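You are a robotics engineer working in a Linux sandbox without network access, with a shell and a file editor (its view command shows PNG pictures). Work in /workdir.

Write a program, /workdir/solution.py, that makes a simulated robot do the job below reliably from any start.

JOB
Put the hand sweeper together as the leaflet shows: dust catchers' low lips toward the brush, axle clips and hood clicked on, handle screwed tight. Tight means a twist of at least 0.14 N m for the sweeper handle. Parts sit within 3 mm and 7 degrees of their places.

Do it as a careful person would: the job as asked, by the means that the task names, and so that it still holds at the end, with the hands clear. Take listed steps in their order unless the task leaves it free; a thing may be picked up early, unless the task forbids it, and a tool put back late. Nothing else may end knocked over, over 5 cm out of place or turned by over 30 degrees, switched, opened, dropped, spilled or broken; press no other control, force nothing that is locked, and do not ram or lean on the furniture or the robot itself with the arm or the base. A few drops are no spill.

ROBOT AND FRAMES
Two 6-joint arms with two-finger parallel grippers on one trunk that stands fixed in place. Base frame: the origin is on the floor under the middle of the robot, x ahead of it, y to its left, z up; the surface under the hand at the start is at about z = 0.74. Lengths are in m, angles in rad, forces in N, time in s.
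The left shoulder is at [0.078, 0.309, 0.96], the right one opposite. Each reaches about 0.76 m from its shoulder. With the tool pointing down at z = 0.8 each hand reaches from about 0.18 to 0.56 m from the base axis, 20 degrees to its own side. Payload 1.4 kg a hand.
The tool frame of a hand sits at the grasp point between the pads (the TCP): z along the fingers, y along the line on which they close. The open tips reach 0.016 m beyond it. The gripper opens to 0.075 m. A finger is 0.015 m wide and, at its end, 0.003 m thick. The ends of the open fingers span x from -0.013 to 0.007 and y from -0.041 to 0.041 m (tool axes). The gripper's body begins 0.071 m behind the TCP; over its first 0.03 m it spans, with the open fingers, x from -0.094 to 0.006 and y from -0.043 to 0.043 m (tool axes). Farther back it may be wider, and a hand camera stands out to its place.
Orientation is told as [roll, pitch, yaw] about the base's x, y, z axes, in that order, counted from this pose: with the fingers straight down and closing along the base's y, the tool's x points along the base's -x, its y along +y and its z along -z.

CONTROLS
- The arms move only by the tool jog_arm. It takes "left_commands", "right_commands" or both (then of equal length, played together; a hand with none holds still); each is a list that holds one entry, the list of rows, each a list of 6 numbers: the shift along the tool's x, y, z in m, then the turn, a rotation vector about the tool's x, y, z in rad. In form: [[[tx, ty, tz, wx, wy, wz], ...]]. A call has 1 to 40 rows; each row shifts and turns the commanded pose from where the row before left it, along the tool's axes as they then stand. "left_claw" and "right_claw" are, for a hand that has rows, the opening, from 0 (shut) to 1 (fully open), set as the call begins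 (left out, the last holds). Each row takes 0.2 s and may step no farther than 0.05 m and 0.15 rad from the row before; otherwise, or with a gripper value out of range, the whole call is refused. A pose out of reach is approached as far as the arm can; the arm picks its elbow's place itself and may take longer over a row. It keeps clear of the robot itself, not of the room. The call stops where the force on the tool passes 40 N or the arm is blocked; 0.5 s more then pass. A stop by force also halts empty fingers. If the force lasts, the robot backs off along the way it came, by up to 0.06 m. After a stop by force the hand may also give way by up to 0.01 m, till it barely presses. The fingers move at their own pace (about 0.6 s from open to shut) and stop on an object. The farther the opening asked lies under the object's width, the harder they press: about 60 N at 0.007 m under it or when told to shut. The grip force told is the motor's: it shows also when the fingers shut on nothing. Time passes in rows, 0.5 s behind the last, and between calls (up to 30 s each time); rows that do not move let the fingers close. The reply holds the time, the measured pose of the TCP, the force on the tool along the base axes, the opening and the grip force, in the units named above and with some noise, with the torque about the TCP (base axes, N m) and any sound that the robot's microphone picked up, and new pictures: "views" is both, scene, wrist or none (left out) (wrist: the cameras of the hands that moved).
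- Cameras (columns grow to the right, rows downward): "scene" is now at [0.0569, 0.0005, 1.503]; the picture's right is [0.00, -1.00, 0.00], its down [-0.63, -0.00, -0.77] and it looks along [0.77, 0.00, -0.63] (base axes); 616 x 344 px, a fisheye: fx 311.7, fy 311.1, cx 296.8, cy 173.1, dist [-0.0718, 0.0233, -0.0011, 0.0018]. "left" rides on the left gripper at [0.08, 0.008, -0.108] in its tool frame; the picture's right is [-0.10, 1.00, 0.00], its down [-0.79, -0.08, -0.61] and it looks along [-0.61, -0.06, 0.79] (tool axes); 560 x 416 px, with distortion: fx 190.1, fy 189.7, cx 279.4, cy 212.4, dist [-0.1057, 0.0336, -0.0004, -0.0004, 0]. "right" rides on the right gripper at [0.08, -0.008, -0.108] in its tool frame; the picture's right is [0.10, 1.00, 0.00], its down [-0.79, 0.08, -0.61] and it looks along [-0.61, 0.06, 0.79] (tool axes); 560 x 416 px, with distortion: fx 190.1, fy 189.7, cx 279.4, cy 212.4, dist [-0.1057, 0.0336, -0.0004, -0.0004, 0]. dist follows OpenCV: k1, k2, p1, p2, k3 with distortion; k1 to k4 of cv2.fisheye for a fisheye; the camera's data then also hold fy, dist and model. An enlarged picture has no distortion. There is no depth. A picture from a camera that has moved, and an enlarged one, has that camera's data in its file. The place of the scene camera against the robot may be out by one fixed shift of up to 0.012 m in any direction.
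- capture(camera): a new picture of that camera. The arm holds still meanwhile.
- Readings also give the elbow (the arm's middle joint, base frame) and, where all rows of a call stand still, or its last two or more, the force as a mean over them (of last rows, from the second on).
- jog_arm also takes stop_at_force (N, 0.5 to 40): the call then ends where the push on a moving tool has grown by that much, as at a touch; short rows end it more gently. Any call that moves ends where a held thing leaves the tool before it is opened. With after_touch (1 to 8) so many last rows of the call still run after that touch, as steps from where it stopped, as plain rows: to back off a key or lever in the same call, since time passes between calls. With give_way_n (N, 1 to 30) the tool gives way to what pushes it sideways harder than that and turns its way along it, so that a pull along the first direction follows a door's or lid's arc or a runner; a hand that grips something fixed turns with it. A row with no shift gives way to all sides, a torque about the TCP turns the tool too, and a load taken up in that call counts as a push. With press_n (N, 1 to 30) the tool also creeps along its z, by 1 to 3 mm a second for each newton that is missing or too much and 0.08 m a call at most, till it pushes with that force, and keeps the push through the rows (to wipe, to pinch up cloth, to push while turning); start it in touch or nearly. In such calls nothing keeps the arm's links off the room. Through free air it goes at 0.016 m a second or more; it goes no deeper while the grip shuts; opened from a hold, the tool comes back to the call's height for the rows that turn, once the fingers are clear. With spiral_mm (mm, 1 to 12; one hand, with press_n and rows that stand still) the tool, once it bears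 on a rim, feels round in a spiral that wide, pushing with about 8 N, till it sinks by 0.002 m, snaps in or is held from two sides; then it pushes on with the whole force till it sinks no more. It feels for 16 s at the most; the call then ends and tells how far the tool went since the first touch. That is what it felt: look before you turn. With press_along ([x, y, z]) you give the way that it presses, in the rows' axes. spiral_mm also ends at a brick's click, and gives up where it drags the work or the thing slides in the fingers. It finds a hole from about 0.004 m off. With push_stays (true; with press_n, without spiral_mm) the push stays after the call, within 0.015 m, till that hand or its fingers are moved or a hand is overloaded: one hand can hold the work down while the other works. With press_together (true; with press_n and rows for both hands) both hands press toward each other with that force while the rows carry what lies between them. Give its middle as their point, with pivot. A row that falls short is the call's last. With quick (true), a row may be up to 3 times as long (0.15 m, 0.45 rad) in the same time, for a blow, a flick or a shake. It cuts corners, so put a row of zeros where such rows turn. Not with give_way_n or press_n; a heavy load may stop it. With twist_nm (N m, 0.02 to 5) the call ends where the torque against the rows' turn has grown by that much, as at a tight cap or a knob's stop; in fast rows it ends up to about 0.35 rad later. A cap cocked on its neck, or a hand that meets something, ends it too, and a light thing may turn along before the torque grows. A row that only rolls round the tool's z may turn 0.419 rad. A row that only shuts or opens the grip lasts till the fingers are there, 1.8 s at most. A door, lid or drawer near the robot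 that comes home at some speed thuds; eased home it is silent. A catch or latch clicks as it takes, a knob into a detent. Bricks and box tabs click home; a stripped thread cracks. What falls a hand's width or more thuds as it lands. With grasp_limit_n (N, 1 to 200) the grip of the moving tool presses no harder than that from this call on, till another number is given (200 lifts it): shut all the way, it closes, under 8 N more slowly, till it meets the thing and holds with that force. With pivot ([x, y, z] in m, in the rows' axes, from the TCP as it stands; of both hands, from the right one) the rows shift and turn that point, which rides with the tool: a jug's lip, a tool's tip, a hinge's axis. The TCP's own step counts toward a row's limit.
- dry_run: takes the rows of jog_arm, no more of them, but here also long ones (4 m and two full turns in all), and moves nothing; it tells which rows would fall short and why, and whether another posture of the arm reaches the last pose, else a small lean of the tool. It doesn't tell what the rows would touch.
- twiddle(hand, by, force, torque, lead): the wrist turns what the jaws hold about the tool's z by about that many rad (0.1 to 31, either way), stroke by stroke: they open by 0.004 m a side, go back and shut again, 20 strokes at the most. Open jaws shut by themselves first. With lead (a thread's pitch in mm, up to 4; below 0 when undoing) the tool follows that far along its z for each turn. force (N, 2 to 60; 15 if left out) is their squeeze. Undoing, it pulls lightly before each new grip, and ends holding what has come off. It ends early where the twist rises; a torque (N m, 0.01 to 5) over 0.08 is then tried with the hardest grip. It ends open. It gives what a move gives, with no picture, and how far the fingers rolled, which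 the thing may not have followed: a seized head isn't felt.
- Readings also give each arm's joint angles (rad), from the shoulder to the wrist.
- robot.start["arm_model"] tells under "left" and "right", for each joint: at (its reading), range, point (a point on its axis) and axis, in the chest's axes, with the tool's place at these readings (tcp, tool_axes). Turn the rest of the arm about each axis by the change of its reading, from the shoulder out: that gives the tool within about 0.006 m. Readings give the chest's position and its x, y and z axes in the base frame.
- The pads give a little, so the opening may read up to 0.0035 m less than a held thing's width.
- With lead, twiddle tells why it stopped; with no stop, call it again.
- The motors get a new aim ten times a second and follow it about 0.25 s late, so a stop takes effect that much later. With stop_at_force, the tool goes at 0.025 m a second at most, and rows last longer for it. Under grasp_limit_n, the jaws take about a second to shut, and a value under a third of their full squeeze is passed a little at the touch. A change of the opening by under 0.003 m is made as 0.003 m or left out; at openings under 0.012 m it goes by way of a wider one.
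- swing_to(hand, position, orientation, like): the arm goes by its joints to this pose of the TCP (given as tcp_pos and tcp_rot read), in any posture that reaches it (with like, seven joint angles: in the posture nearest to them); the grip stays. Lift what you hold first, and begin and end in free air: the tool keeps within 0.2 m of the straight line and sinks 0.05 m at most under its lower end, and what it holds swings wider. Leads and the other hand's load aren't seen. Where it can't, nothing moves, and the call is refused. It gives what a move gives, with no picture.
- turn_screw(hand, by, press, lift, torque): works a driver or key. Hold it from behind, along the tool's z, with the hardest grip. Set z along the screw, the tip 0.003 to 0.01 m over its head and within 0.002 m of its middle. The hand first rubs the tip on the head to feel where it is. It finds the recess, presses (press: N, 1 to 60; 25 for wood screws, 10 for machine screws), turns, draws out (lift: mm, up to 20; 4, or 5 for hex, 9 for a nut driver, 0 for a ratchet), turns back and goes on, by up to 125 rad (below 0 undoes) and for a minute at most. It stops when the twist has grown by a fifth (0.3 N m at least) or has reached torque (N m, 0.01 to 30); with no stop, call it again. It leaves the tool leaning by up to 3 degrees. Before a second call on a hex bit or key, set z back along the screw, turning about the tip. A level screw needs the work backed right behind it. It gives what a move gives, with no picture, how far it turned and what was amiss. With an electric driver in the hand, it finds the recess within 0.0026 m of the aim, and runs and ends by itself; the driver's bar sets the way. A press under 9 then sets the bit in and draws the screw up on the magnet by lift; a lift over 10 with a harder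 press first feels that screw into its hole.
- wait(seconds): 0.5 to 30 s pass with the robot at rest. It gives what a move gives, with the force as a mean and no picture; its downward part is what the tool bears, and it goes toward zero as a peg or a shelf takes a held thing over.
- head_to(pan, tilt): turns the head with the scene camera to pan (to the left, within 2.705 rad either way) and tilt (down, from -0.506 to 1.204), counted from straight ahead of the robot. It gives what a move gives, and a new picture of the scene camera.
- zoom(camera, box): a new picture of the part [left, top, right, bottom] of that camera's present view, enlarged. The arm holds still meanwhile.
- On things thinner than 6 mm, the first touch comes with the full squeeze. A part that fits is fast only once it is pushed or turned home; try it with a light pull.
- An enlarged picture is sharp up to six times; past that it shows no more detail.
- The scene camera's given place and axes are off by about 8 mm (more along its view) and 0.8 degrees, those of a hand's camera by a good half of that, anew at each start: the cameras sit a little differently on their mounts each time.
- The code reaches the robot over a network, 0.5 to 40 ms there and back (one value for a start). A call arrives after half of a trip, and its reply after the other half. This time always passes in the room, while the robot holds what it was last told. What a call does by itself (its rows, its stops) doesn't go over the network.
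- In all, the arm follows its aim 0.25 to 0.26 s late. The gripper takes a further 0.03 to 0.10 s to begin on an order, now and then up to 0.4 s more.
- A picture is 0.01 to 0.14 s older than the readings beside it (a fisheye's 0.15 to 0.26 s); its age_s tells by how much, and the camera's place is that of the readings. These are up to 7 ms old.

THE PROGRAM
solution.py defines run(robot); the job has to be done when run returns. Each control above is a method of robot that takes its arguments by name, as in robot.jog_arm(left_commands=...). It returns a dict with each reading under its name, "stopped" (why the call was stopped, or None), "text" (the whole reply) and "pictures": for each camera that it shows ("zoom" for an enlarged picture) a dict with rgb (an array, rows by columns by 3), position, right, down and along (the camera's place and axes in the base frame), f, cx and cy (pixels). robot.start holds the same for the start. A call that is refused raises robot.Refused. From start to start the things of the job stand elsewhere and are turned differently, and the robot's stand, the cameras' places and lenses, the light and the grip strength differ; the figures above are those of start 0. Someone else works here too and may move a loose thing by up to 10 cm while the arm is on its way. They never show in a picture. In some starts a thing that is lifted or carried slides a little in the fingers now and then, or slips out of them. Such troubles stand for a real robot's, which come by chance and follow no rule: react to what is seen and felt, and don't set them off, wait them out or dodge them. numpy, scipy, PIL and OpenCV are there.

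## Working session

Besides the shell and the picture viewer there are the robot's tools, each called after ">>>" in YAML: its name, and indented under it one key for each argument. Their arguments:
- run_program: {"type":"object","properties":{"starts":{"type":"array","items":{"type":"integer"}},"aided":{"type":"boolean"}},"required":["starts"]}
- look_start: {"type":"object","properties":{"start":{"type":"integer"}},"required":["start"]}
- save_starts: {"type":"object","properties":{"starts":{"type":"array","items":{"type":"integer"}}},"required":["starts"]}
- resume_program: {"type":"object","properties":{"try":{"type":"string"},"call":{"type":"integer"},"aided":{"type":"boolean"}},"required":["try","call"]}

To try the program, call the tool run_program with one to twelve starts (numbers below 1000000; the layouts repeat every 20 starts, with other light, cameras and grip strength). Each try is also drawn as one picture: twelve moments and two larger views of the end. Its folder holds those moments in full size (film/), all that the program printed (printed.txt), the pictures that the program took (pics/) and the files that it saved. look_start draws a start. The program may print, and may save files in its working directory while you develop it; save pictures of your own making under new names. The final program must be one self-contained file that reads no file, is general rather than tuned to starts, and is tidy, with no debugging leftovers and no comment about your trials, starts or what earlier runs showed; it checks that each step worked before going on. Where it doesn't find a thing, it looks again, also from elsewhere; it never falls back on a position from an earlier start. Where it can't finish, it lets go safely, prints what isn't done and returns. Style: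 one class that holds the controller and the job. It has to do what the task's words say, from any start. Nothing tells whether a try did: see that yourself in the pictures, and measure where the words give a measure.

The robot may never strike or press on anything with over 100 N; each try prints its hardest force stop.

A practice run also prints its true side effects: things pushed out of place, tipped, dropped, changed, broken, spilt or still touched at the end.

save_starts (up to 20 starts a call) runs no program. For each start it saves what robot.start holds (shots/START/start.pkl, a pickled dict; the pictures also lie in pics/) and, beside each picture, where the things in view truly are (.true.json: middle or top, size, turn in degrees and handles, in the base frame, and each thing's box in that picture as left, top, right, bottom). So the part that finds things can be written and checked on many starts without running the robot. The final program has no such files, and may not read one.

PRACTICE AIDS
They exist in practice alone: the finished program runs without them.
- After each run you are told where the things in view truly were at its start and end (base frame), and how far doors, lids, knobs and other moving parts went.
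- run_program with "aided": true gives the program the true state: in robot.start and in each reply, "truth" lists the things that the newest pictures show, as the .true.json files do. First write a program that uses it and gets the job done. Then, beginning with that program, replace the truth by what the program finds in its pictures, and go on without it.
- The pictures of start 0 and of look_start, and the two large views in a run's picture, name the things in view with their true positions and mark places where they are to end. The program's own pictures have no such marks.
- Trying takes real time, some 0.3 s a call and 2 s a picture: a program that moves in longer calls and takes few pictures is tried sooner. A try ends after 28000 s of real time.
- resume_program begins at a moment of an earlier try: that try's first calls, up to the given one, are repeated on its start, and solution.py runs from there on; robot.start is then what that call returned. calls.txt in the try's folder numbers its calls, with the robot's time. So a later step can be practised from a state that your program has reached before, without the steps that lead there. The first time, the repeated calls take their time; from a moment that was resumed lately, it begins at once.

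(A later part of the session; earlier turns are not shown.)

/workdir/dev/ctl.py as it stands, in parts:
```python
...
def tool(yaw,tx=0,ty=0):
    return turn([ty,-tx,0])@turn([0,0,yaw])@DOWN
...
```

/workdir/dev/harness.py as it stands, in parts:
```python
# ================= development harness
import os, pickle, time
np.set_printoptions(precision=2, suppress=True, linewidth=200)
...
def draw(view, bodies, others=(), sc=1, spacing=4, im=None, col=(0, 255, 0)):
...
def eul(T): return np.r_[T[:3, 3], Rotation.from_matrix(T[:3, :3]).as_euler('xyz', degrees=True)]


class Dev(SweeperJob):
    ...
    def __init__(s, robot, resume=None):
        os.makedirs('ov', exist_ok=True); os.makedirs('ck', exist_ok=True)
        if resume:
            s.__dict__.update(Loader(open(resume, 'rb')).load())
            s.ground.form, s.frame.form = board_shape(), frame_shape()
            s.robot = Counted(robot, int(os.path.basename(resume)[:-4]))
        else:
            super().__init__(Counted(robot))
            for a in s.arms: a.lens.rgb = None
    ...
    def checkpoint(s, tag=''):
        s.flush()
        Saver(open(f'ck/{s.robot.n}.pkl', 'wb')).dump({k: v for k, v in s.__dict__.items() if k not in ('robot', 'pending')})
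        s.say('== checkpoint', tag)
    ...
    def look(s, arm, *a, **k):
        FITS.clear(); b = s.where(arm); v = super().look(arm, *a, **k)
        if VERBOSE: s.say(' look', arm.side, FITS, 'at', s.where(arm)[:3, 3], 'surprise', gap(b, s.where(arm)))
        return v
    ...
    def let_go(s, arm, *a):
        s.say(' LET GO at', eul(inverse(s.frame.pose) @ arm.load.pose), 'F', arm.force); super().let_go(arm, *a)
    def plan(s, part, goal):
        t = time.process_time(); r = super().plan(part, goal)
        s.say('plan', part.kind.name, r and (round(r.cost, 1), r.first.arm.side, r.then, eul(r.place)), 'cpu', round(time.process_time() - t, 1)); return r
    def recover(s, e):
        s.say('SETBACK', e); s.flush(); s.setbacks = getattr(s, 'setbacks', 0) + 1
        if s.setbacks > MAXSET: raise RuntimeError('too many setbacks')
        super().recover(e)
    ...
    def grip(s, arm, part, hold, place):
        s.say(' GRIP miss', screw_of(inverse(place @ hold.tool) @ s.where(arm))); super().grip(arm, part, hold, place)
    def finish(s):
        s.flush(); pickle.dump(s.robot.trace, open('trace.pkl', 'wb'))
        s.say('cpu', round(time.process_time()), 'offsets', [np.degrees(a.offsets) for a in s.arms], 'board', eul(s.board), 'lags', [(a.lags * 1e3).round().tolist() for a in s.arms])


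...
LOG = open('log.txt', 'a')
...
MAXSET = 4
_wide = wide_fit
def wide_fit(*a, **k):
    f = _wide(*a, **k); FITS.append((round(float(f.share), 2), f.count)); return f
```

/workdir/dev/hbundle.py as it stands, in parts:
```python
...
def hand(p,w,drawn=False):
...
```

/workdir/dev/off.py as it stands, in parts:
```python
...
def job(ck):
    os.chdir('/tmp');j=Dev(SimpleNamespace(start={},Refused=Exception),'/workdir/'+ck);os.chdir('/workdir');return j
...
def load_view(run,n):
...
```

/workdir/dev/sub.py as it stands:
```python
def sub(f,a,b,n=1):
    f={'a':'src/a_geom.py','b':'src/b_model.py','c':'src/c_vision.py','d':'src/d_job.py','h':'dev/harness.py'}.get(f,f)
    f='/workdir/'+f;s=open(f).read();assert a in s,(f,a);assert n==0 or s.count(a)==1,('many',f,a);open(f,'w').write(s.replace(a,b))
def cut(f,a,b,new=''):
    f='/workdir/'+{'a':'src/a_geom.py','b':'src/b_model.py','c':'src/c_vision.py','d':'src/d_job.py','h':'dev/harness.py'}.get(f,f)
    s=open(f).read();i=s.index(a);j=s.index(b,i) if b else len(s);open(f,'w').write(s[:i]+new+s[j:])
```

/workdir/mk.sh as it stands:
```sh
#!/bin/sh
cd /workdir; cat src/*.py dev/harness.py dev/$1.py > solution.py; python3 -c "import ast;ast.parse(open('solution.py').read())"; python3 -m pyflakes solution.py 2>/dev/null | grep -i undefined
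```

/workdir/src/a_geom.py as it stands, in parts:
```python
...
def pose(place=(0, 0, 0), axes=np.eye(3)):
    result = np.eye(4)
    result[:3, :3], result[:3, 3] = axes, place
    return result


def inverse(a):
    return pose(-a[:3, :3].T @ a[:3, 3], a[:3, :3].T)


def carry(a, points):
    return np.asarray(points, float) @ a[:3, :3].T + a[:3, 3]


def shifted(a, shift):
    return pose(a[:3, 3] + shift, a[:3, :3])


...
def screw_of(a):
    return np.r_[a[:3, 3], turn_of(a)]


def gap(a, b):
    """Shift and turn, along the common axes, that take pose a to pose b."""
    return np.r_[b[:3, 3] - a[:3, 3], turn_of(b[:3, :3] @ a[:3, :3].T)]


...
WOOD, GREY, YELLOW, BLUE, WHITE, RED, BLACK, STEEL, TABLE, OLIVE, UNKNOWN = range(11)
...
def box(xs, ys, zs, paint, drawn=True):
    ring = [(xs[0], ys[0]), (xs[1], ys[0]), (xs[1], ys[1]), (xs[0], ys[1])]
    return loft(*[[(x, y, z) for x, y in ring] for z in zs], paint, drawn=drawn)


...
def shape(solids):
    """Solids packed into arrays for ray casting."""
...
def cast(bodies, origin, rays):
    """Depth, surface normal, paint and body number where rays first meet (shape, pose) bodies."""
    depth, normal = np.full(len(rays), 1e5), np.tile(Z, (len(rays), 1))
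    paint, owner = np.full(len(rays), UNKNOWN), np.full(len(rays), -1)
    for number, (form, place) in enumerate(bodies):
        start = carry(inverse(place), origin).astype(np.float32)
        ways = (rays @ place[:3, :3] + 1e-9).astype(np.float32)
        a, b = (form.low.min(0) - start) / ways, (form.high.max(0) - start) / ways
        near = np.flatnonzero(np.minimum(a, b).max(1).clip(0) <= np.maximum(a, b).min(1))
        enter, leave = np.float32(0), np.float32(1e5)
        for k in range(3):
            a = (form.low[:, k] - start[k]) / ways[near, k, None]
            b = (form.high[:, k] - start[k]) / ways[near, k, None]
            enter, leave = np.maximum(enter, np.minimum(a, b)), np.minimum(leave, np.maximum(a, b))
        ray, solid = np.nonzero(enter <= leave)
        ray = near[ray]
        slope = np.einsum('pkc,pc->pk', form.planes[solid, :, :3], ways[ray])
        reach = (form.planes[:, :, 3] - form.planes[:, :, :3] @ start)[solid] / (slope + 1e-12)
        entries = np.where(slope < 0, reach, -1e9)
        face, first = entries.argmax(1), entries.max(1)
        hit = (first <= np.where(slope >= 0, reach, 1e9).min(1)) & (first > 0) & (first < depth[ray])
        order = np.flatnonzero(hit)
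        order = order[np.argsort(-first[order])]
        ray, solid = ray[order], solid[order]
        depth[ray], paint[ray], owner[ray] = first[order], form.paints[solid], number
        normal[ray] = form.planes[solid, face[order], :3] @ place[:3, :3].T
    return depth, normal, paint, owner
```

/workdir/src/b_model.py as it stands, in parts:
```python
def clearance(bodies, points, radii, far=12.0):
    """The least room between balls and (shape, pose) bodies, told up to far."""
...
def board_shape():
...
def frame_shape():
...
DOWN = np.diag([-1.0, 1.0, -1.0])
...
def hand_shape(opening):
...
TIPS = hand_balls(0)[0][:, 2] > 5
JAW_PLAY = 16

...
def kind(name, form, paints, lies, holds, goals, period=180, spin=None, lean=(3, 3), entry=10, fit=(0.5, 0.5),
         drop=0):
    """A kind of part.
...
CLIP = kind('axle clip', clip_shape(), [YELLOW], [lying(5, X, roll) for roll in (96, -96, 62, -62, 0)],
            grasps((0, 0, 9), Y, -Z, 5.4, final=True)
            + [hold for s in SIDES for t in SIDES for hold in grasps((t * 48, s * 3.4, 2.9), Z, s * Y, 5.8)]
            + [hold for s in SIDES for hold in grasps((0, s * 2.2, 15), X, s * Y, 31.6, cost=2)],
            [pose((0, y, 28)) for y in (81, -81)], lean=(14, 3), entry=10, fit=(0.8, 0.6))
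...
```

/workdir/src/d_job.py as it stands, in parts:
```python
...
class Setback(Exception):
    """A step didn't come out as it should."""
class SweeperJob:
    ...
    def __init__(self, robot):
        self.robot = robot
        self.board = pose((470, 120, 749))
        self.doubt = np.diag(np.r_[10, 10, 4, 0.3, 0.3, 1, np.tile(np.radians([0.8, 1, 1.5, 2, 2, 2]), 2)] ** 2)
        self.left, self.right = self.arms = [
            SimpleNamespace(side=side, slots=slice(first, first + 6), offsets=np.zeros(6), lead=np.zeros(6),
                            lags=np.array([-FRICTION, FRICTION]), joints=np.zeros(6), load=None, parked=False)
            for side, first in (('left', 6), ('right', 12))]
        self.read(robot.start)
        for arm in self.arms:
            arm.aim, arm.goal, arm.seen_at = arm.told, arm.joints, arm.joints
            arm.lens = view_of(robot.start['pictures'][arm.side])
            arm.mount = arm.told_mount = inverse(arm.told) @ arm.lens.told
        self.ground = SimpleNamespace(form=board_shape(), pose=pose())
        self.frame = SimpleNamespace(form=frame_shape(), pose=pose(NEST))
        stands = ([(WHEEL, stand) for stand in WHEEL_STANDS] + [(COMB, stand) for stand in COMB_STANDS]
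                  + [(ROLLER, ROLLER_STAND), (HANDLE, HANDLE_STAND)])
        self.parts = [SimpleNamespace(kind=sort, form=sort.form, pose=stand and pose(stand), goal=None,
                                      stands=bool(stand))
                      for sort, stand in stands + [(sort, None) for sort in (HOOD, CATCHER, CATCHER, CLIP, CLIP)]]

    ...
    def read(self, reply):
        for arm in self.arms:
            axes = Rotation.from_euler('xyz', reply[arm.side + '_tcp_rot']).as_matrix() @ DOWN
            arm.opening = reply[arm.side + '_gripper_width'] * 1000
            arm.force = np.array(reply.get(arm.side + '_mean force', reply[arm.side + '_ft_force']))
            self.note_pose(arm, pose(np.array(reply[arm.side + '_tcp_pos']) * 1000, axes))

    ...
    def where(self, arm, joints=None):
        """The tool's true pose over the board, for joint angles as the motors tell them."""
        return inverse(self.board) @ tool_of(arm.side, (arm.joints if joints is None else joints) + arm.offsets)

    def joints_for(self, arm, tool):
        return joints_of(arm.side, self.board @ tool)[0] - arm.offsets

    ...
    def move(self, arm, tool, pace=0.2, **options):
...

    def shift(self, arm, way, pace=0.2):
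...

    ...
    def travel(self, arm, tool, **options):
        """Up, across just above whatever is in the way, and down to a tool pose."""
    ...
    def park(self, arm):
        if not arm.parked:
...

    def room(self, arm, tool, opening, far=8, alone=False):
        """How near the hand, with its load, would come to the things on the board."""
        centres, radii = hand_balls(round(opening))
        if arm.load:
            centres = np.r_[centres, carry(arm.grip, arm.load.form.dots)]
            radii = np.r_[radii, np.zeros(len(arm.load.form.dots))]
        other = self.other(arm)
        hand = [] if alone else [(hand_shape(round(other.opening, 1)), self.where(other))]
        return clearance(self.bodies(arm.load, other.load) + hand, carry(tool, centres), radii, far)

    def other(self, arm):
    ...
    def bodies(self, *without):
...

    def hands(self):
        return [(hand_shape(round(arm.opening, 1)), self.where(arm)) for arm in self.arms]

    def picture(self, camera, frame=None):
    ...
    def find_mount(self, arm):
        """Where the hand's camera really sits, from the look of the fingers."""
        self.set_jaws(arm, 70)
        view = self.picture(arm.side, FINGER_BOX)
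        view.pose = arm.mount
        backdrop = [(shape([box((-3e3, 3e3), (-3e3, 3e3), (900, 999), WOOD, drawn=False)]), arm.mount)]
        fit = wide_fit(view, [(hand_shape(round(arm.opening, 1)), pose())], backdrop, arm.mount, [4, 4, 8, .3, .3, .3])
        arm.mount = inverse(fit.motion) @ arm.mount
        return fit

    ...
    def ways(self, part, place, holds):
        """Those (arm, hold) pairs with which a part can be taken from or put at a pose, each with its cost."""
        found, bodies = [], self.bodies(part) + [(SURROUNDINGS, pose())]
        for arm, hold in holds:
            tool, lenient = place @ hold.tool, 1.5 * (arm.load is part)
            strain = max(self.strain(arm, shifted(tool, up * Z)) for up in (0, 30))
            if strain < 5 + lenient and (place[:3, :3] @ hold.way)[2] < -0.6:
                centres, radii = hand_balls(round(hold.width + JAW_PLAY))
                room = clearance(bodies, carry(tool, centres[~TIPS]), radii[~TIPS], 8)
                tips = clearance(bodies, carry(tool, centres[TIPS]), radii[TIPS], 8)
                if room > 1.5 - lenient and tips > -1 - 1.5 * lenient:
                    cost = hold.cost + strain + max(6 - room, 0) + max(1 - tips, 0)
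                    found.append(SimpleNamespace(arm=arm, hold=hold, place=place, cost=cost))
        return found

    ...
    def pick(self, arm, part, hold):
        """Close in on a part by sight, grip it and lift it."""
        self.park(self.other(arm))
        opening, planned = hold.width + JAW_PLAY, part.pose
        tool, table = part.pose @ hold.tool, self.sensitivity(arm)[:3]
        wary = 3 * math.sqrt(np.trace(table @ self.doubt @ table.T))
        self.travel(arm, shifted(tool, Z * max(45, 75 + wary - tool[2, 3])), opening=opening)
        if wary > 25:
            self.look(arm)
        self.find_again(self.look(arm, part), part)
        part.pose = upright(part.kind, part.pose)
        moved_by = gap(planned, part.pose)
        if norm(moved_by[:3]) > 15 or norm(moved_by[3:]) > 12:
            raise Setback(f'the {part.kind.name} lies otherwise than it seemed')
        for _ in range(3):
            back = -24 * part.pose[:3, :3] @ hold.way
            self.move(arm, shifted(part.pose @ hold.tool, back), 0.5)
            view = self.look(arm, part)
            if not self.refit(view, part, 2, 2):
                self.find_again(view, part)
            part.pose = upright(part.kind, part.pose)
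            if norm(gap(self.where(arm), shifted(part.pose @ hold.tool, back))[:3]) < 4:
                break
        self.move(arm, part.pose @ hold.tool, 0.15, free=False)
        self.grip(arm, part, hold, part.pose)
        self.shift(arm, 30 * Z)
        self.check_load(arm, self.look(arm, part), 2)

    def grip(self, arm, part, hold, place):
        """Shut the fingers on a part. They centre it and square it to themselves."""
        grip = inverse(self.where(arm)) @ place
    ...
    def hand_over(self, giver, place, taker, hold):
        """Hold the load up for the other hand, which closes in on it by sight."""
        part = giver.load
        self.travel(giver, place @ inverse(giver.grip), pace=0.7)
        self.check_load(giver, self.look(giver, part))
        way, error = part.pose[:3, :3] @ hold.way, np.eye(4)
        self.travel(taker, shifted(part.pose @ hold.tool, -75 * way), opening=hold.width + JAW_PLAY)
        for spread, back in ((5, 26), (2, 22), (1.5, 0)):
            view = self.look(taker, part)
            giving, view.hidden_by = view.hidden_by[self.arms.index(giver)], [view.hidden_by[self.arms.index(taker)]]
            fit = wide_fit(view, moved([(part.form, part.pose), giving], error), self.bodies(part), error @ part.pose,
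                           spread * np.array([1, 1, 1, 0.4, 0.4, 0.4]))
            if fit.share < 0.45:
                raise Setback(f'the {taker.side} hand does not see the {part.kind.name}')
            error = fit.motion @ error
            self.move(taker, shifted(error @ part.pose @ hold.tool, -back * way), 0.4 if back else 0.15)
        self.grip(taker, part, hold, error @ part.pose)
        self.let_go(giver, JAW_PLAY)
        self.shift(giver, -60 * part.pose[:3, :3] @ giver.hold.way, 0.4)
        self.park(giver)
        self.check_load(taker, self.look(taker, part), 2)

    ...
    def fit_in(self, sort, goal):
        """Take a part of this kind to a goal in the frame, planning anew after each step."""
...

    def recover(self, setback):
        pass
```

View /workdir/runs/013_start0/film.png

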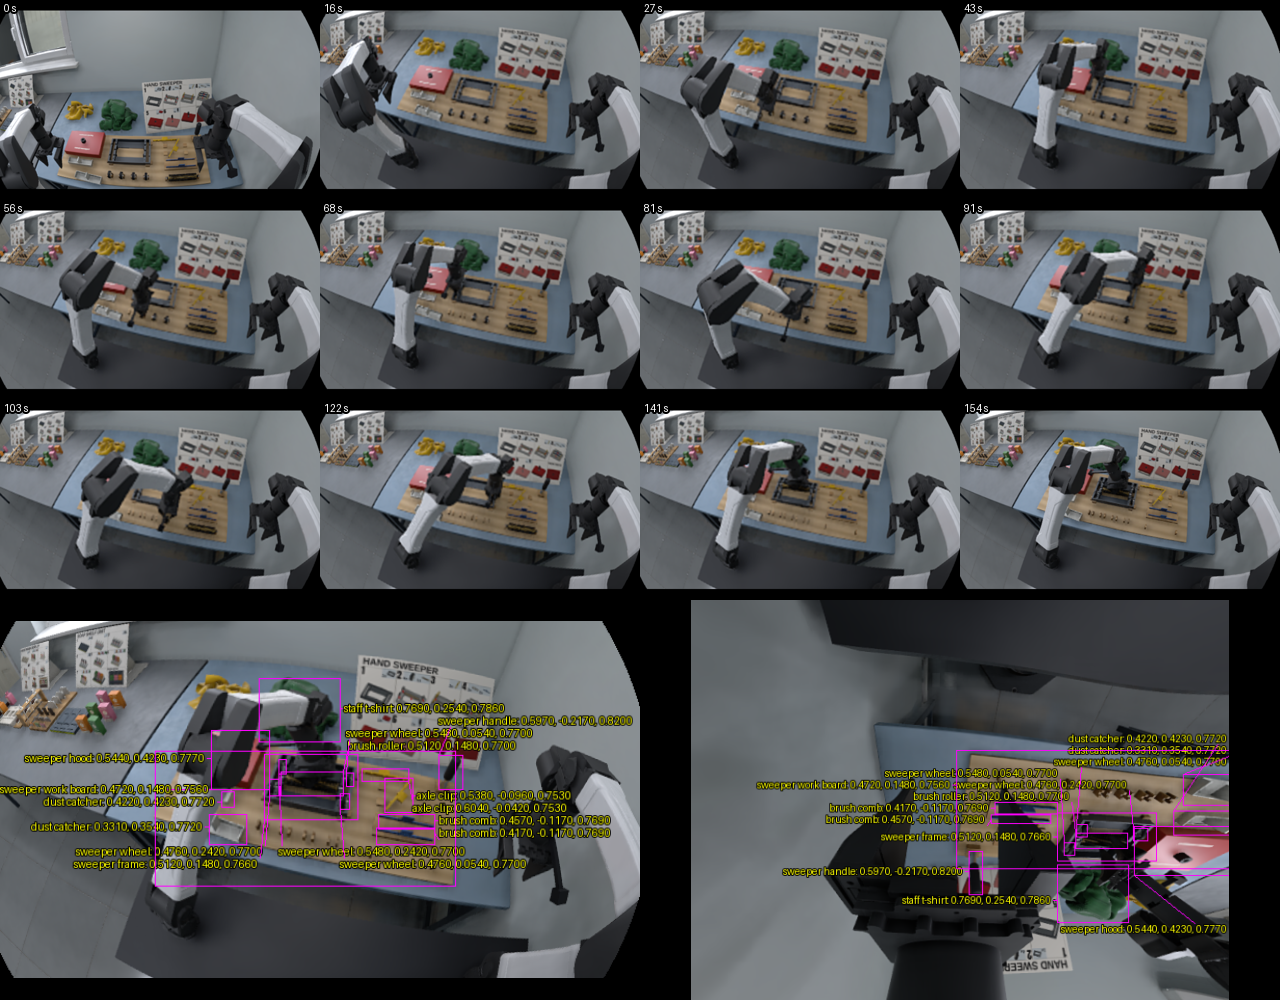

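```bash
cd /workdir; cat > /tmp/a.py <<'E'
exec(open('/workdir/dev/off.py').read())
j=job('runs/013_start0/ck/120.pkl')
for p in j.parts[8:]:print(p.kind.name,eul(p.pose))
def te(T):return eul(j.board@T@pose(axes=DOWN))
for g in CLIP.goals:
  for p in j.parts[11:]:
    r=j.plan(p,g)
    if not r:continue
    print(' pick',r.first.arm.side,te(p.pose@r.first.hold.tool),'hold',r.first.hold.tool[:3,3],r.first.hold.way,r.first.hold.width,round(r.first.cost,1))
    if r.then=='pass':
        for w in (r.first,r.taker):
            T=r.place@w.hold.tool
            print('   meet',w.arm.side,te(T),'z axis',(j.board@T)[:3,2],'x axis',(j.board@T)[:3,0],np.degrees(j.joints_for(w.arm,T)))
        print('   end',te(r.taker.place@r.taker.hold.tool),round(r.taker.cost,1))
E
python3 /tmp/a.py
```

```text
hood [ 70.24 274.19   1.97  -0.27   0.64  -0.18]
dust catcher [-138.99  208.97   -4.95   -0.8    -0.11  174.42]
dust catcher [-49.69 275.68  -0.38   0.12  -0.25   0.05]
axle clip [ 121.8  -190.31    5.05   95.34    1.49   91.13]
axle clip [  67.47 -235.34    4.67  -78.27   -0.22  151.66]
#120 t0 plan axle clip (13.5, 'right', 'pass', array([ -48.99, -147.33,  116.94,   63.99,    8.34,  174.15])) cpu 0.1
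 pick right [589.11 -41.58 766.23  -1.8  -34.52   2.44] hold [ 0.   14.23  7.04] [-0. -1. -0.] 31.6 5.5
   meet right [407.75   0.31 880.72 -19.54 -64.72 102.22] z axis [ 0.15  0.9  -0.4 ] x axis [ 0.09 -0.42 -0.9 ] [ 27.86  21.9  111.58  -7.36  46.92  37.03]
   meet left [406.99  23.67 875.7  -65.65 -12.48   3.63] z axis [ 0.15 -0.9  -0.4 ] x axis [-0.97 -0.06 -0.22] [-18.84  31.62 103.94  -5.64 -54.64  34.66]
   end [493.97 228.75 801.76   0.02  -9.89   0.31] 0.0
#120 t0 plan axle clip (11.4, 'right', 'pass', array([ -48.99, -147.33,  116.94,  -23.19,  -35.34,   44.03])) cpu 0.1
 pick right [ 518.17 -103.57  771.5     0.35  -18.21   61.83] hold [  0.   -14.91  21.73] [0. 1. 0.] 31.6 2.4
   meet right [402.94 -14.12 886.1   41.48  29.37 -22.31] z axis [-0.09  0.75 -0.65] x axis [-0.81  0.33  0.49] [ 20.38  37.63  82.08  44.96  47.39 -60.79]
   meet left [ 395.93    0.67  887.79   19.52   16.58 -143.8 ] z axis [ 0.41 -0.11 -0.9 ] x axis [0.77 0.57 0.29] [ -52.95   24.64   89.48   41.98   14.64 -101.07]
   end [492.38 228.74 802.13   0.02 -19.89   0.31] 0.0
#120 t0 plan axle clip (13.5, 'right', 'pass', array([ -48.99, -147.33,  116.94,   64.73,   -2.87,  168.7 ])) cpu 0.1
 pick right [589.11 -41.58 766.23  -1.8  -34.52   2.44] hold [ 0.   14.23  7.04] [-0. -1. -0.] 31.6 5.5
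   meet right [410.87   0.13 880.86   7.12 -65.08  72.51] z axis [ 0.15  0.9  -0.42] x axis [-0.13 -0.4  -0.91] [ 27.07  23.24 108.16  -3.8   46.74  25.98]
   meet left [409.92  24.21 876.46 -65.16  -5.54   7.08] z axis [ 0.15 -0.9  -0.42] x axis [-0.99 -0.12 -0.1 ] [-18.45  32.21 103.15  -4.17 -54.    41.21]
   end [493.26  66.74 802.09   0.02 -19.89   0.31] 0.0
#120 t0 plan axle clip (11.4, 'right', 'pass', array([ -48.99, -147.33,  116.94,  -23.19,  -35.34,   44.03])) cpu 0.1
 pick right [ 518.17 -103.57  771.5     0.35  -18.21   61.83] hold [  0.   -14.91  21.73] [0. 1. 0.] 31.6 2.4
   meet right [402.94 -14.12 886.1   41.48  29.37 -22.31] z axis [-0.09  0.75 -0.65] x axis [-0.81  0.33  0.49] [ 20.38  37.63  82.08  44.96  47.39 -60.79]
   meet left [ 395.93    0.67  887.79   19.52   16.58 -143.8 ] z axis [ 0.41 -0.11 -0.9 ] x axis [0.77 0.57 0.29] [ -52.95   24.64   89.48   41.98   14.64 -101.07]
   end [493.26  66.74 802.09   0.02 -19.89   0.31] 0.0
```

```bash
cd /workdir; cat > dev/t2.py <<'E'
def run(robot):
    j=Dev(robot,'/workdir/runs/013_start0/ck/120.pkl')
    try:
        def put(arm,place,goal):
            j.checkpoint('before put');raise StopIteration
        j.put=put
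        j.checkpoint=lambda t:(j.__dict__.pop('put'),j.__dict__.pop('checkpoint'),Dev.checkpoint(j,t))
        j.fit_in(CLIP,CLIP.goals[0])
    except StopIteration:pass
    finally:j.finish()
E
./mk.sh t2; tail -3 runs/013_start0/calls.txt | cut -c1-200
```

```text
118 152.2 s jog_arm
119 153.8 s jog_arm
120 153.8 s zoom
```

>>> resume_program:
  try: "013_start0"
  call: 120

```text
start 0: the program crashed; ended at 217 s after 35 calls; force stops 0; side effects: sweeper clip0 is still touched; picture: runs/014_start0/film.png
truly, at the start (base frame, m): brush roller middle [0.352, -0.117, 0.769], turned 0.0 degrees; sweeper wheel middle [0.362, 0.238, 0.769], turned 0.0 degrees; sweeper wheel middle [0.362, 0.178, 0.769], turned 0.0 degrees; sweeper wheel middle [0.362, 0.118, 0.769], turned 0.0 degrees; sweeper wheel middle [0.362, 0.058, 0.769], turned 0.0 degrees; brush comb middle [0.417, -0.117, 0.769], turned -90.0 degrees; brush comb middle [0.457, -0.117, 0.769], turned -90.0 degrees; dust catcher middle [0.331, 0.354, 0.772], turned 84.0 degrees; dust catcher middle [0.422, 0.423, 0.772], turned -90.0 degrees; axle clip middle [0.538, -0.096, 0.753], turned -118.0 degrees; axle clip middle [0.604, -0.042, 0.753], turned 2.0 degrees; sweeper hood middle [0.544, 0.423, 0.777], turned -90.0 degrees; sweeper handle middle [0.597, -0.217, 0.82], turned -90.0 degrees; sweeper work board middle [0.472, 0.148, 0.756], turned -90.0 degrees; sweeper frame middle [0.512, 0.148, 0.766], turned -90.0 degrees
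truly, at the end (base frame, m): brush roller middle [0.512, 0.148, 0.77], turned 0.0 degrees; sweeper wheel middle [0.548, 0.242, 0.77], turned 0.0 degrees; sweeper wheel middle [0.476, 0.242, 0.77], turned 0.0 degrees; sweeper wheel middle [0.548, 0.054, 0.77], turned 0.0 degrees; sweeper wheel middle [0.476, 0.054, 0.77], turned 0.0 degrees; brush comb middle [0.417, -0.117, 0.769], turned -90.0 degrees; brush comb middle [0.457, -0.117, 0.769], turned -90.0 degrees; dust catcher middle [0.331, 0.354, 0.772], turned 84.0 degrees; dust catcher middle [0.422, 0.423, 0.772], turned -90.0 degrees; axle clip middle [0.423, 0.005, 0.868], turned 167.0 degrees; axle clip middle [0.604, -0.042, 0.753], turned 2.0 degrees; sweeper hood middle [0.544, 0.423, 0.777], turned -90.0 degrees; sweeper handle middle [0.597, -0.217, 0.82], turned -90.0 degrees; sweeper frame middle [0.512, 0.148, 0.766], turned -90.0 degrees; sweeper work board middle [0.472, 0.148, 0.756], turned -90.0 degrees; hand sweeper leaflet middle [0.777, -0.131, 0.873], turned -82.0 degrees
Traceback (most recent call last):
  File "solution.py", line 1317, in fit_in
    self.hand_over(arm, route.place, route.taker.arm, route.taker.hold)
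    ~~~~~~~~~~~~~~^^^^^^^^^^^^^^^^^^^^^^^^^^^^^^^^^^^^^^^^^^^^^^^^^^^^^
  File "solution.py", line 1239, in hand_over
    raise Setback(f'the {taker.side} hand does not see the {part.kind.name}')
<run_path>.Setback: the left hand does not see the axle clip

During handling of the above exception, another exception occurred:

Traceback (most recent call last):
  File "solution.py", line 1480, in run
    j.fit_in(CLIP,CLIP.goals[0])
    ~~~~~~~~^^^^^^^^^^^^^^^^^^^^
  File "solution.py", line 1324, in fit_in
    self.recover(setback)
    ~~~~~~~~~~~~^^^^^^^^^
  File "solution.py", line 1454, in recover
    if s.setbacks > MAXSET: raise RuntimeError('too many setbacks')
                            ^^^^^^^^^^^^^^^^^^^^^^^^^^^^^^^^^^^^^^^
RuntimeError: too many setbacks
```

```bash
cd /workdir; cat runs/014_start0/log.txt | cut -c1-220; ls runs/014_start0/ov; cat dev/mont.py; cd runs/014_start0/ov; python3 /workdir/dev/mont.py /tmp/m.jpg 3 0.6 $(ls *.jpg | head -9)
```

```text
#120 t0 plan axle clip (13.5, 'right', 'pass', array([ -48.99, -147.33,  116.94,   63.99,    8.34,  174.15])) cpu 0.1
#120 t0 plan axle clip (11.4, 'right', 'pass', array([ -48.99, -147.33,  116.94,  -23.19,  -35.34,   44.03])) cpu 0.1
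#120 t0 PICK right axle clip [  67.47 -235.34    4.67  -78.27   -0.22  151.66] tool [  0.24 -18.27  61.58]
#123 t162  look right [(0.91, 341)] at [  46.12 -256.73  121.86] surprise [-13.14  -4.33  -2.41   0.15   1.86   1.08]
#124 t162  look right [(0.92, 579)] at [  46.27 -256.91  121.56] surprise [ 0.15 -0.19 -0.3  -0.09 -0.04 -0.01]
#124 t162   find axle clip [(0.56, 232), (0.65, 183), (0.58, 210), (0.57, 218), (0.57, 216), (0.6, 204)] [  71.16 -235.17    5.05  -95.02    0.31  151.53]
#124 t162 SETBACK the axle clip lies otherwise than it seemed
#124 t162 plan axle clip (14.3, 'right', 'pass', array([ -51.85, -150.41,  116.94,   63.97,    8.34,  173.64])) cpu 0.1
#124 t162 plan axle clip (np.float64(10.1), 'right', 'pass', array([ -51.85, -150.41,  116.94,  -35.43,  -17.77,  -54.53])) cpu 0.1
#124 t162 PICK right axle clip [  71.16 -235.17    5.05  -95.02    0.31  151.53] tool [  5.35 -20.23 -30.3 ]
#126 t169  look right [(0.91, 341)] at [  21.19 -212.82   72.13] surprise [-0.34  1.08 -1.76  0.04  0.2   0.23]
#126 t169   find axle clip [(0.68, 143), (0.63, 121), (0.64, 123), (0.7, 145), (0.67, 145), (0.31, 113), (0.2, 79), (0.13, 68), (0.19, 45), (0.68, 145)] [  70.59 -235.22    5.74  -96.73   -0.24  151.75]
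#128 t172  look right [(0.97, 243)] at [  23.06 -216.85   46.38] surprise [ 1.43 -0.74  0.61  0.01 -0.09 -0.25]
#128 t172   refit axle clip [(0.87, 107)] [  70.92 -235.31    5.39  -96.37   -0.11  151.79] by [ 0.32 -0.09 -0.35 -0.38  0.05  0.05]
#130 t173  look right [(0.97, 239)] at [  22.31 -217.05   44.44] surprise [-0.23  0.43 -0.38  0.02  0.02  0.01]
#130 t173   refit axle clip [(0.84, 101)] [  71.03 -235.17    5.29  -96.27    0.01  151.83] by [ 0.11  0.14 -0.1  -0.15 -0.06  0.03]
#131 t175  GRIP miss [-2.43 -0.49 -5.11 -0.03  0.02 -0.05]
#134 t178  look right [(0.93, 306)] at [  19.04 -214.71   42.53] surprise [-1.    1.14 -1.48  0.01  0.13  0.17]
#134 t178   load [(0.7, 54)] in frame [  27.93 -235.87   24.55  -95.06    1.42  151.83] by [ 0.25 -0.69  1.34 -1.32 -1.28 -0.19] op 4.7
#134 t178 plan axle clip (8.7, 'right', 'pass', array([ -51.83, -150.29,  116.35,  -35.82,  -16.69,  -53.3 ])) cpu 0.1
#137 t190  look right [(0.92, 701)] at [ -36.48 -198.69  140.2 ] surprise [-0.16 -0.98 -0.74  0.07  0.25  0.14]
#137 t190   load [(0.93, 40)] in frame [ -91.31 -152.56  110.77  -36.03  -17.65  -55.1 ] by [ 1.73  0.19 -1.3  -0.76 -1.12 -1.65] op 5.1
#139 t196  look left [(0.93, 408)] at [-19.47 -92.16 186.7 ] surprise [-0.25  1.37 -0.15  0.21  0.04  0.16]
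#141 t198  look left [(0.96, 369)] at [ -36.5  -120.01  146.3 ] surprise [-1.11  0.51 -0.68  0.08  0.15 -0.23]
#141 t198 SETBACK the left hand does not see the axle clip
#141 t198 plan axle clip (8.7, 'right', 'pass', array([ -51.91, -151.08,  116.99,  -34.99,  -17.99,  -54.93])) cpu 0.1
#143 t201  look right [(0.9, 648)] at [ -33.14 -195.83  154.93] surprise [ 0.16  0.58  0.98  0.21 -0.16  0.25]
#143 t201   load [(0.91, 50)] in frame [ -77.24 -147.77  122.33  -29.18  -23.44  -66.79] by [ 9.8   1.31 -3.69 -3.13 -5.8  -9.87] op 5.1
#145 t203  look left [(0.97, 304)] at [ -8.51 -90.33 201.84] surprise [ 0.61  0.44  0.64 -0.13 -0.05 -0.04]
#147 t205  look left [(0.96, 331)] at [ -27.16 -119.07  150.89] surprise [-1.24  0.04 -1.06 -0.04  0.2  -0.29]
#147 t205 SETBACK the left hand does not see the axle clip
#147 t205 plan axle clip (9.0, 'right', 'pass', array([ -51.78, -151.33,  117.37,  -41.57,  -33.4 ,  -63.83])) cpu 0.1
#149 t209  look right [(0.91, 658)] at [ -47.67 -191.79  158.88] surprise [-1.42  0.94  0.37  0.2   0.08  0.34]
#149 t209   load [(0.2, 48)] in frame [ -93.54 -152.7   116.17  -42.    -33.6   -63.52] by [0. 0. 0. 0. 0. 0.] op 5.1
#149 t209   load [(0.79, 45)] in frame [ -74.55 -158.11  106.79  -25.92  -48.24  -88.  ] by [ 18.99  -5.39  -9.37 -11.1  -15.41 -13.7 ] op 5.1
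#151 t213  look left [(0.15, 268), (0.16, 602)] at [ 100.34 -105.73  143.95] surprise [-0.02  0.61 -0.46  0.08 -0.09 -0.13]
#151 t213 SETBACK the left hand does not see the axle clip
#151 t213 plan axle clip (np.float64(10.1), 'right', 'pass', array([ -51.91, -151.43,  117.17,  -20.62,  -47.27,  -87.43])) cpu 0.1
#153 t215  look right [(0.9, 853)] at [ -65.67 -188.37  165.43] surprise [-0.21  0.08 -0.75  0.11  0.06  0.2 ]
#153 t215   load [(0.69, 44)] in frame [ -92.64 -152.87  114.64  -21.65  -47.46  -86.7 ] by [-0.05  0.01  0.1   0.03  0.08  0.06] op 5.1
#155 t217  look left [(0.08, 120), (0.21, 98)] at [-19.29 -77.79 174.68] surprise [-0.09  0.86 -0.27  0.08  0.09 -0.05]
#155 t217 SETBACK the left hand does not see the axle clip
#155 t217 cpu 13 offsets [array([ 0.95, -0.28,  1.11,  2.65,  0.8 ,  4.32]), array([0.1 , 0.14, 0.4 , 1.75, 1.35, 1.25])] board [459.41 152.15 747.75  -0.01   0.14   0.81] lags [[[-9.0, -12.0, -12.0, -1.0, -11.0, -10.0],
0123.jpg
0123.pkl
0124.jpg
0124.pkl
0126.jpg
0126.pkl
0128.jpg
0128.pkl
0130.jpg
0130.pkl
0134.jpg
0134.pkl
0137.jpg
0137.pkl
0139.jpg
0139.pkl
0141.jpg
0141.pkl
0143.jpg
0143.pkl
0145.jpg
0145.pkl
0147.jpg
0147.pkl
0149.jpg
0149.pkl
0151.jpg
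0151.pkl
0153.jpg
0153.pkl
0155.jpg
0155.pkl
import sys
from PIL import Image
out=sys.argv[1];cols=int(sys.argv[2]);sc=float(sys.argv[3]);ims=[Image.open(f).convert('RGB') for f in sys.argv[4:]]
ims=[i.resize((int(i.width*sc),int(i.height*sc)),Image.LANCZOS) for i in ims]
w=max(i.width for i in ims);h=max(i.height for i in ims)
W=Image.new('RGB',(w*cols,h*((len(ims)+cols-1)//cols)))
for j,i in enumerate(ims):W.paste(i,((j%cols)*w,(j//cols)*h))
W.save(out)
```

View /tmp/m.jpg

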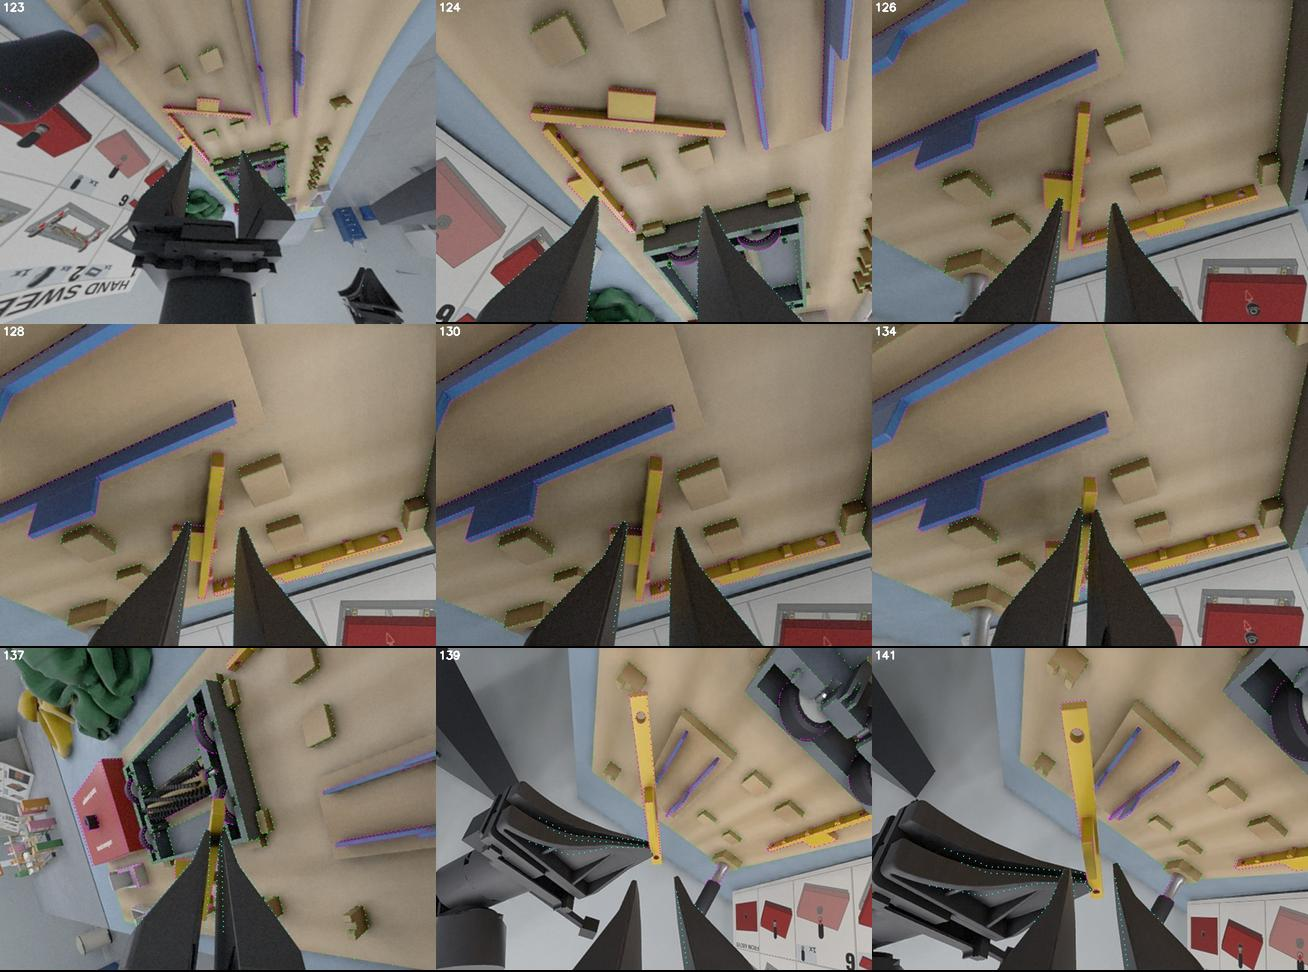

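```bash
cd /workdir; cat > /tmp/a.py <<'E'
exec(open('/workdir/dev/off.py').read())
v=load_view('014_start0',141)
im=(255*(v.rgb/255)**.5).astype(np.uint8)[:,:,::-1]
cv2.imwrite('/tmp/m.jpg',np.hstack([im,draw(v,[v.hidden_by[1]],[v.hidden_by[0]]+[(shape([box((-3e3, 3e3), (-3e3, 3e3), (900, 999), WOOD, drawn=False)]), v.pose)],im=im.copy())]))
E
python3 /tmp/a.py; cat dev/trace.py; python3 dev/trace.py 014_start0 120 137
```

```text
import pickle,sys,numpy as np
np.set_printoptions(precision=1,suppress=True,linewidth=220,formatter={'float':lambda x:f'{x:5.1f}'})
T=pickle.load(open(sys.argv[1]+'/trace.pkl','rb'));a,b=int(sys.argv[2]),int(sys.argv[3]);last={}
for n,side,rows,goal,q,lead,bias,aim,F,op in T:
    if a<=n<=b and side in last: print(n,side[0],f'{rows:2d}','goal-q',(goal-q)*1e3,'aim-q',(aim-q)*1e3,'dq',np.clip((q-last[side])*1e3,-99,99),'F',F)
    last[side]=qTraceback (most recent call last):
  File "/workdir/dev/trace.py", line 3, in <module>
    T=pickle.load(open(sys.argv[1]+'/trace.pkl','rb'));a,b=int(sys.argv[2]),int(sys.argv[3]);last={}
                  ~~~~^^^^^^^^^^^^^^^^^^^^^^^^^^^^^^^
FileNotFoundError: [Errno 2] No such file or directory: '014_start0/trace.pkl'
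```

View /tmp/m.jpg

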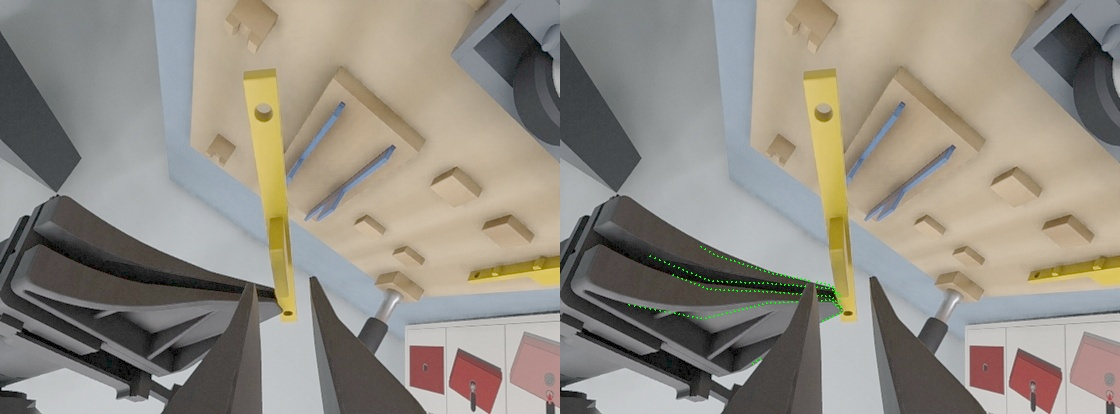

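```bash
cd /workdir; python3 dev/trace.py runs/014_start0 120 137
```

```text
125 r 20 goal-q [  1.5  -4.0  -2.8   2.5  -3.8  -2.8] aim-q [  9.0 -15.0   4.6  -4.0  -9.3  -7.8] dq [ 99.0 -77.6  99.0 -99.0 -99.0 -99.0] F [  4.5   1.5  -0.2]
127 r  3 goal-q [ -1.0   3.2   4.4  -2.4   3.9  -3.6] aim-q [ -8.4  13.5  11.1  -8.3   9.4   4.0] dq [-11.0   9.4  99.0 -99.0  17.1   6.5] F [  1.4   1.8   0.8]
129 r  1 goal-q [  3.3   3.3   1.9   0.1   1.4  -1.9] aim-q [ 10.8  13.6  -4.6   6.6  -5.1   5.6] dq [ -0.4   5.4  -3.0   3.4  -0.9   0.2] F [ -2.2  -2.3   0.5]
131 r  7 goal-q [  2.5  13.1   0.1 -12.5  -1.3  -3.2] aim-q [ 10.0  23.4   7.9 -18.9  -7.7  -3.7] dq [  4.3  42.9   9.4 -47.1  -0.7  -0.7] F [ -1.0  -0.1   6.1]
132 r  3 goal-q [  1.8  13.9  -0.5  -4.5  -1.1  -2.5] aim-q [  9.3  24.3   7.4 -11.0  -7.6  -3.0] dq [  0.6  -0.9   0.5  -7.9  -0.1  -0.7] F [ -0.0  -0.7   3.5]
133 r  6 goal-q [  1.0  -6.7  -6.4   3.2   1.4  -2.6] aim-q [  8.4 -17.7 -12.9   9.7  -5.0  -2.9] dq [  0.8 -33.7 -25.3  77.9  -2.5   0.1] F [  0.4  -0.1  -1.2]
136 r 52 goal-q [  0.5  -6.0  -4.0   2.3   2.8   4.7] aim-q [ -6.8 -17.0   3.9  -4.2   9.3  12.2] dq [ 99.0 -99.0  99.0 -99.0  99.0  99.0] F [  0.9   2.3  -1.3]
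```

```bash
cd /workdir; python3 - <<'E'
exec(open('dev/sub.py').read())
sub('a',"paint, owner = np.full(len(rays), UNKNOWN), np.full(len(rays), -1)","paint, owner = np.full(len(rays), TABLE), np.full(len(rays), -1)")
sub('d',"""        backdrop = [(shape([box((-3e3, 3e3), (-3e3, 3e3), (900, 999), WOOD, drawn=False)]), arm.mount)]
        fit = wide_fit(view, [(hand_shape(round(arm.opening, 1)), pose())], backdrop, arm.mount, [4, 4, 8, .3, .3, .3])
""","""        fit = wide_fit(view, [(hand_shape(round(arm.opening, 1)), pose())], [], arm.mount, [4, 4, 8, .3, .3, .3])
""")
sub('b',"JAW_PLAY = 16","JAW_PLAY = 13")
sub('d',"""        hand = [] if alone else [(hand_shape(round(other.opening, 1)), self.where(other))]
        return clearance(self.bodies(arm.load, other.load) + hand, carry(tool, centres), radii, far)
""","""        bodies = self.bodies(arm.load, other.load) if alone else self.bodies(arm.load) + [self.hand(other)]
        return clearance(bodies, carry(tool, centres), radii, far)
""")
sub('d',"""    def hands(self):
        return [(hand_shape(round(arm.opening, 1)), self.where(arm)) for arm in self.arms]
""","""    def hand(self, arm):
        return hand_shape(round(arm.opening, 1)), self.where(arm)

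    def hands(self):
        return [self.hand(arm) for arm in self.arms]
""")
sub('d',"""                tips = clearance(bodies, carry(tool, centres[TIPS]), radii[TIPS], 8)
                if room > 1.5 - lenient and tips > -1 - 1.5 * lenient:
                    cost = hold.cost + strain + max(6 - room, 0) + max(1 - tips, 0)
""","""                tips = clearance(bodies, carry(tool, centres[TIPS]) + 3 * Z, radii[TIPS], 8)
                if room > 1.5 - lenient and tips > 1.8 - lenient:
                    cost = hold.cost + strain + max(6 - room, 0) + 2 * max(3.5 - tips, 0) + part.failed[id(hold)]
""")
sub('d',"""                                      stands=bool(stand))""","""                                      stands=bool(stand), failed=collections.Counter())""")
sub('d',"""        self.move(arm, part.pose @ hold.tool, 0.15, free=False)
        self.grip(arm, part, hold, part.pose)
""","""        self.move(arm, part.pose @ hold.tool, 0.15, free=False)
        part.failed[id(hold)] += 2
        if gap(self.where(arm), part.pose @ hold.tool)[2] < -3:
            self.shift(arm, back)
            raise Setback(f'the fingers do not get down to the {part.kind.name}')
        self.grip(arm, part, hold, part.pose)
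""")
cut('d',"        way, error = part.pose[:3, :3] @ hold.way, np.eye(4)","        self.let_go(giver, JAW_PLAY)","""        self.travel(taker, shifted(part.pose @ hold.tool, -75 * part.pose[:3, :3] @ hold.way),
                    opening=hold.width + JAW_PLAY)
        error = np.eye(4)
        for spread, back in ((5, 26), (2, 22), (1.5, 0)):
            view = self.look(taker, part)
            fit = fit_part(view, part.kind, error @ part.pose, self.bodies(part), spread, spread)
            if fit.share < 0.5:
                raise Setback(f'the {taker.side} hand does not see the {part.kind.name}')
            error = fit.pose @ inverse(part.pose)
            self.move(taker, shifted(fit.pose @ hold.tool, -back * fit.pose[:3, :3] @ hold.way), 0.4 if back else 0.15)
        self.grip(taker, part, hold, fit.pose)
""")
sub('d',"""    def recover(self, setback):
        pass
""","""    def recover(self, setback):
        for arm, other in (self.arms, self.arms[::-1]):
            if other.load and not arm.load and not arm.parked:
                self.shift(arm, -50 * self.where(arm)[:3, 2], 0.4)
                self.park(arm)
""")
sub('h',"""            s.ground.form, s.frame.form = board_shape(), frame_shape()
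""","""            s.ground.form, s.frame.form = board_shape(), frame_shape()
            for p in s.parts: p.failed = collections.Counter()
""")
sub('h',"""_wide = wide_fit
""","""_wide = wide_fit
_fp = fit_part
def fit_part(view, kind, place, *a):
    f = _fp(view, kind, place, *a)
    if sys._getframe(1).f_code.co_name == 'hand_over': print('      handover fit', round(f.share, 2), f.count, screw_of(inverse(place) @ f.pose), file=LOG)
    return f
""")
sub('h',"import os, pickle, time","import os, pickle, sys, time")
E
./mk.sh t2
```

```text
(no output)
```

>>> resume_program:
  try: "013_start0"
  call: 120

```text
start 0: the program ran to its end; ended at 197 s after 24 calls; force stops 0; side effects: sweeper clip1 is still touched; picture: runs/015_start0/film.png
truly, at the start (base frame, m): brush roller middle [0.352, -0.117, 0.769], turned 0.0 degrees; sweeper wheel middle [0.362, 0.238, 0.769], turned 0.0 degrees; sweeper wheel middle [0.362, 0.178, 0.769], turned 0.0 degrees; sweeper wheel middle [0.362, 0.118, 0.769], turned 0.0 degrees; sweeper wheel middle [0.362, 0.058, 0.769], turned 0.0 degrees; brush comb middle [0.417, -0.117, 0.769], turned -90.0 degrees; brush comb middle [0.457, -0.117, 0.769], turned -90.0 degrees; dust catcher middle [0.331, 0.354, 0.772], turned 84.0 degrees; dust catcher middle [0.422, 0.423, 0.772], turned -90.0 degrees; axle clip middle [0.538, -0.096, 0.753], turned -118.0 degrees; axle clip middle [0.604, -0.042, 0.753], turned 2.0 degrees; sweeper hood middle [0.544, 0.423, 0.777], turned -90.0 degrees; sweeper handle middle [0.597, -0.217, 0.82], turned -90.0 degrees; sweeper work board middle [0.472, 0.148, 0.756], turned -90.0 degrees; sweeper frame middle [0.512, 0.148, 0.766], turned -90.0 degrees
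truly, at the end (base frame, m): brush roller middle [0.512, 0.148, 0.77], turned 0.0 degrees; sweeper wheel middle [0.548, 0.242, 0.77], turned 0.0 degrees; sweeper wheel middle [0.476, 0.242, 0.77], turned 0.0 degrees; sweeper wheel middle [0.548, 0.054, 0.77], turned 0.0 degrees; sweeper wheel middle [0.476, 0.054, 0.77], turned 0.0 degrees; brush comb middle [0.417, -0.117, 0.769], turned -90.0 degrees; brush comb middle [0.457, -0.117, 0.769], turned -90.0 degrees; dust catcher middle [0.331, 0.354, 0.772], turned 84.0 degrees; dust catcher middle [0.422, 0.423, 0.772], turned -90.0 degrees; axle clip middle [0.538, -0.097, 0.753], turned -119.0 degrees; axle clip middle [0.423, 0.001, 0.867], turned -93.0 degrees; sweeper hood middle [0.544, 0.423, 0.777], turned -90.0 degrees; sweeper handle middle [0.597, -0.217, 0.82], turned -90.0 degrees; sweeper work board middle [0.472, 0.148, 0.756], turned -90.0 degrees; sweeper frame middle [0.512, 0.148, 0.766], turned -90.0 degrees; hand sweeper leaflet middle [0.777, -0.131, 0.873], turned -82.0 degrees
```

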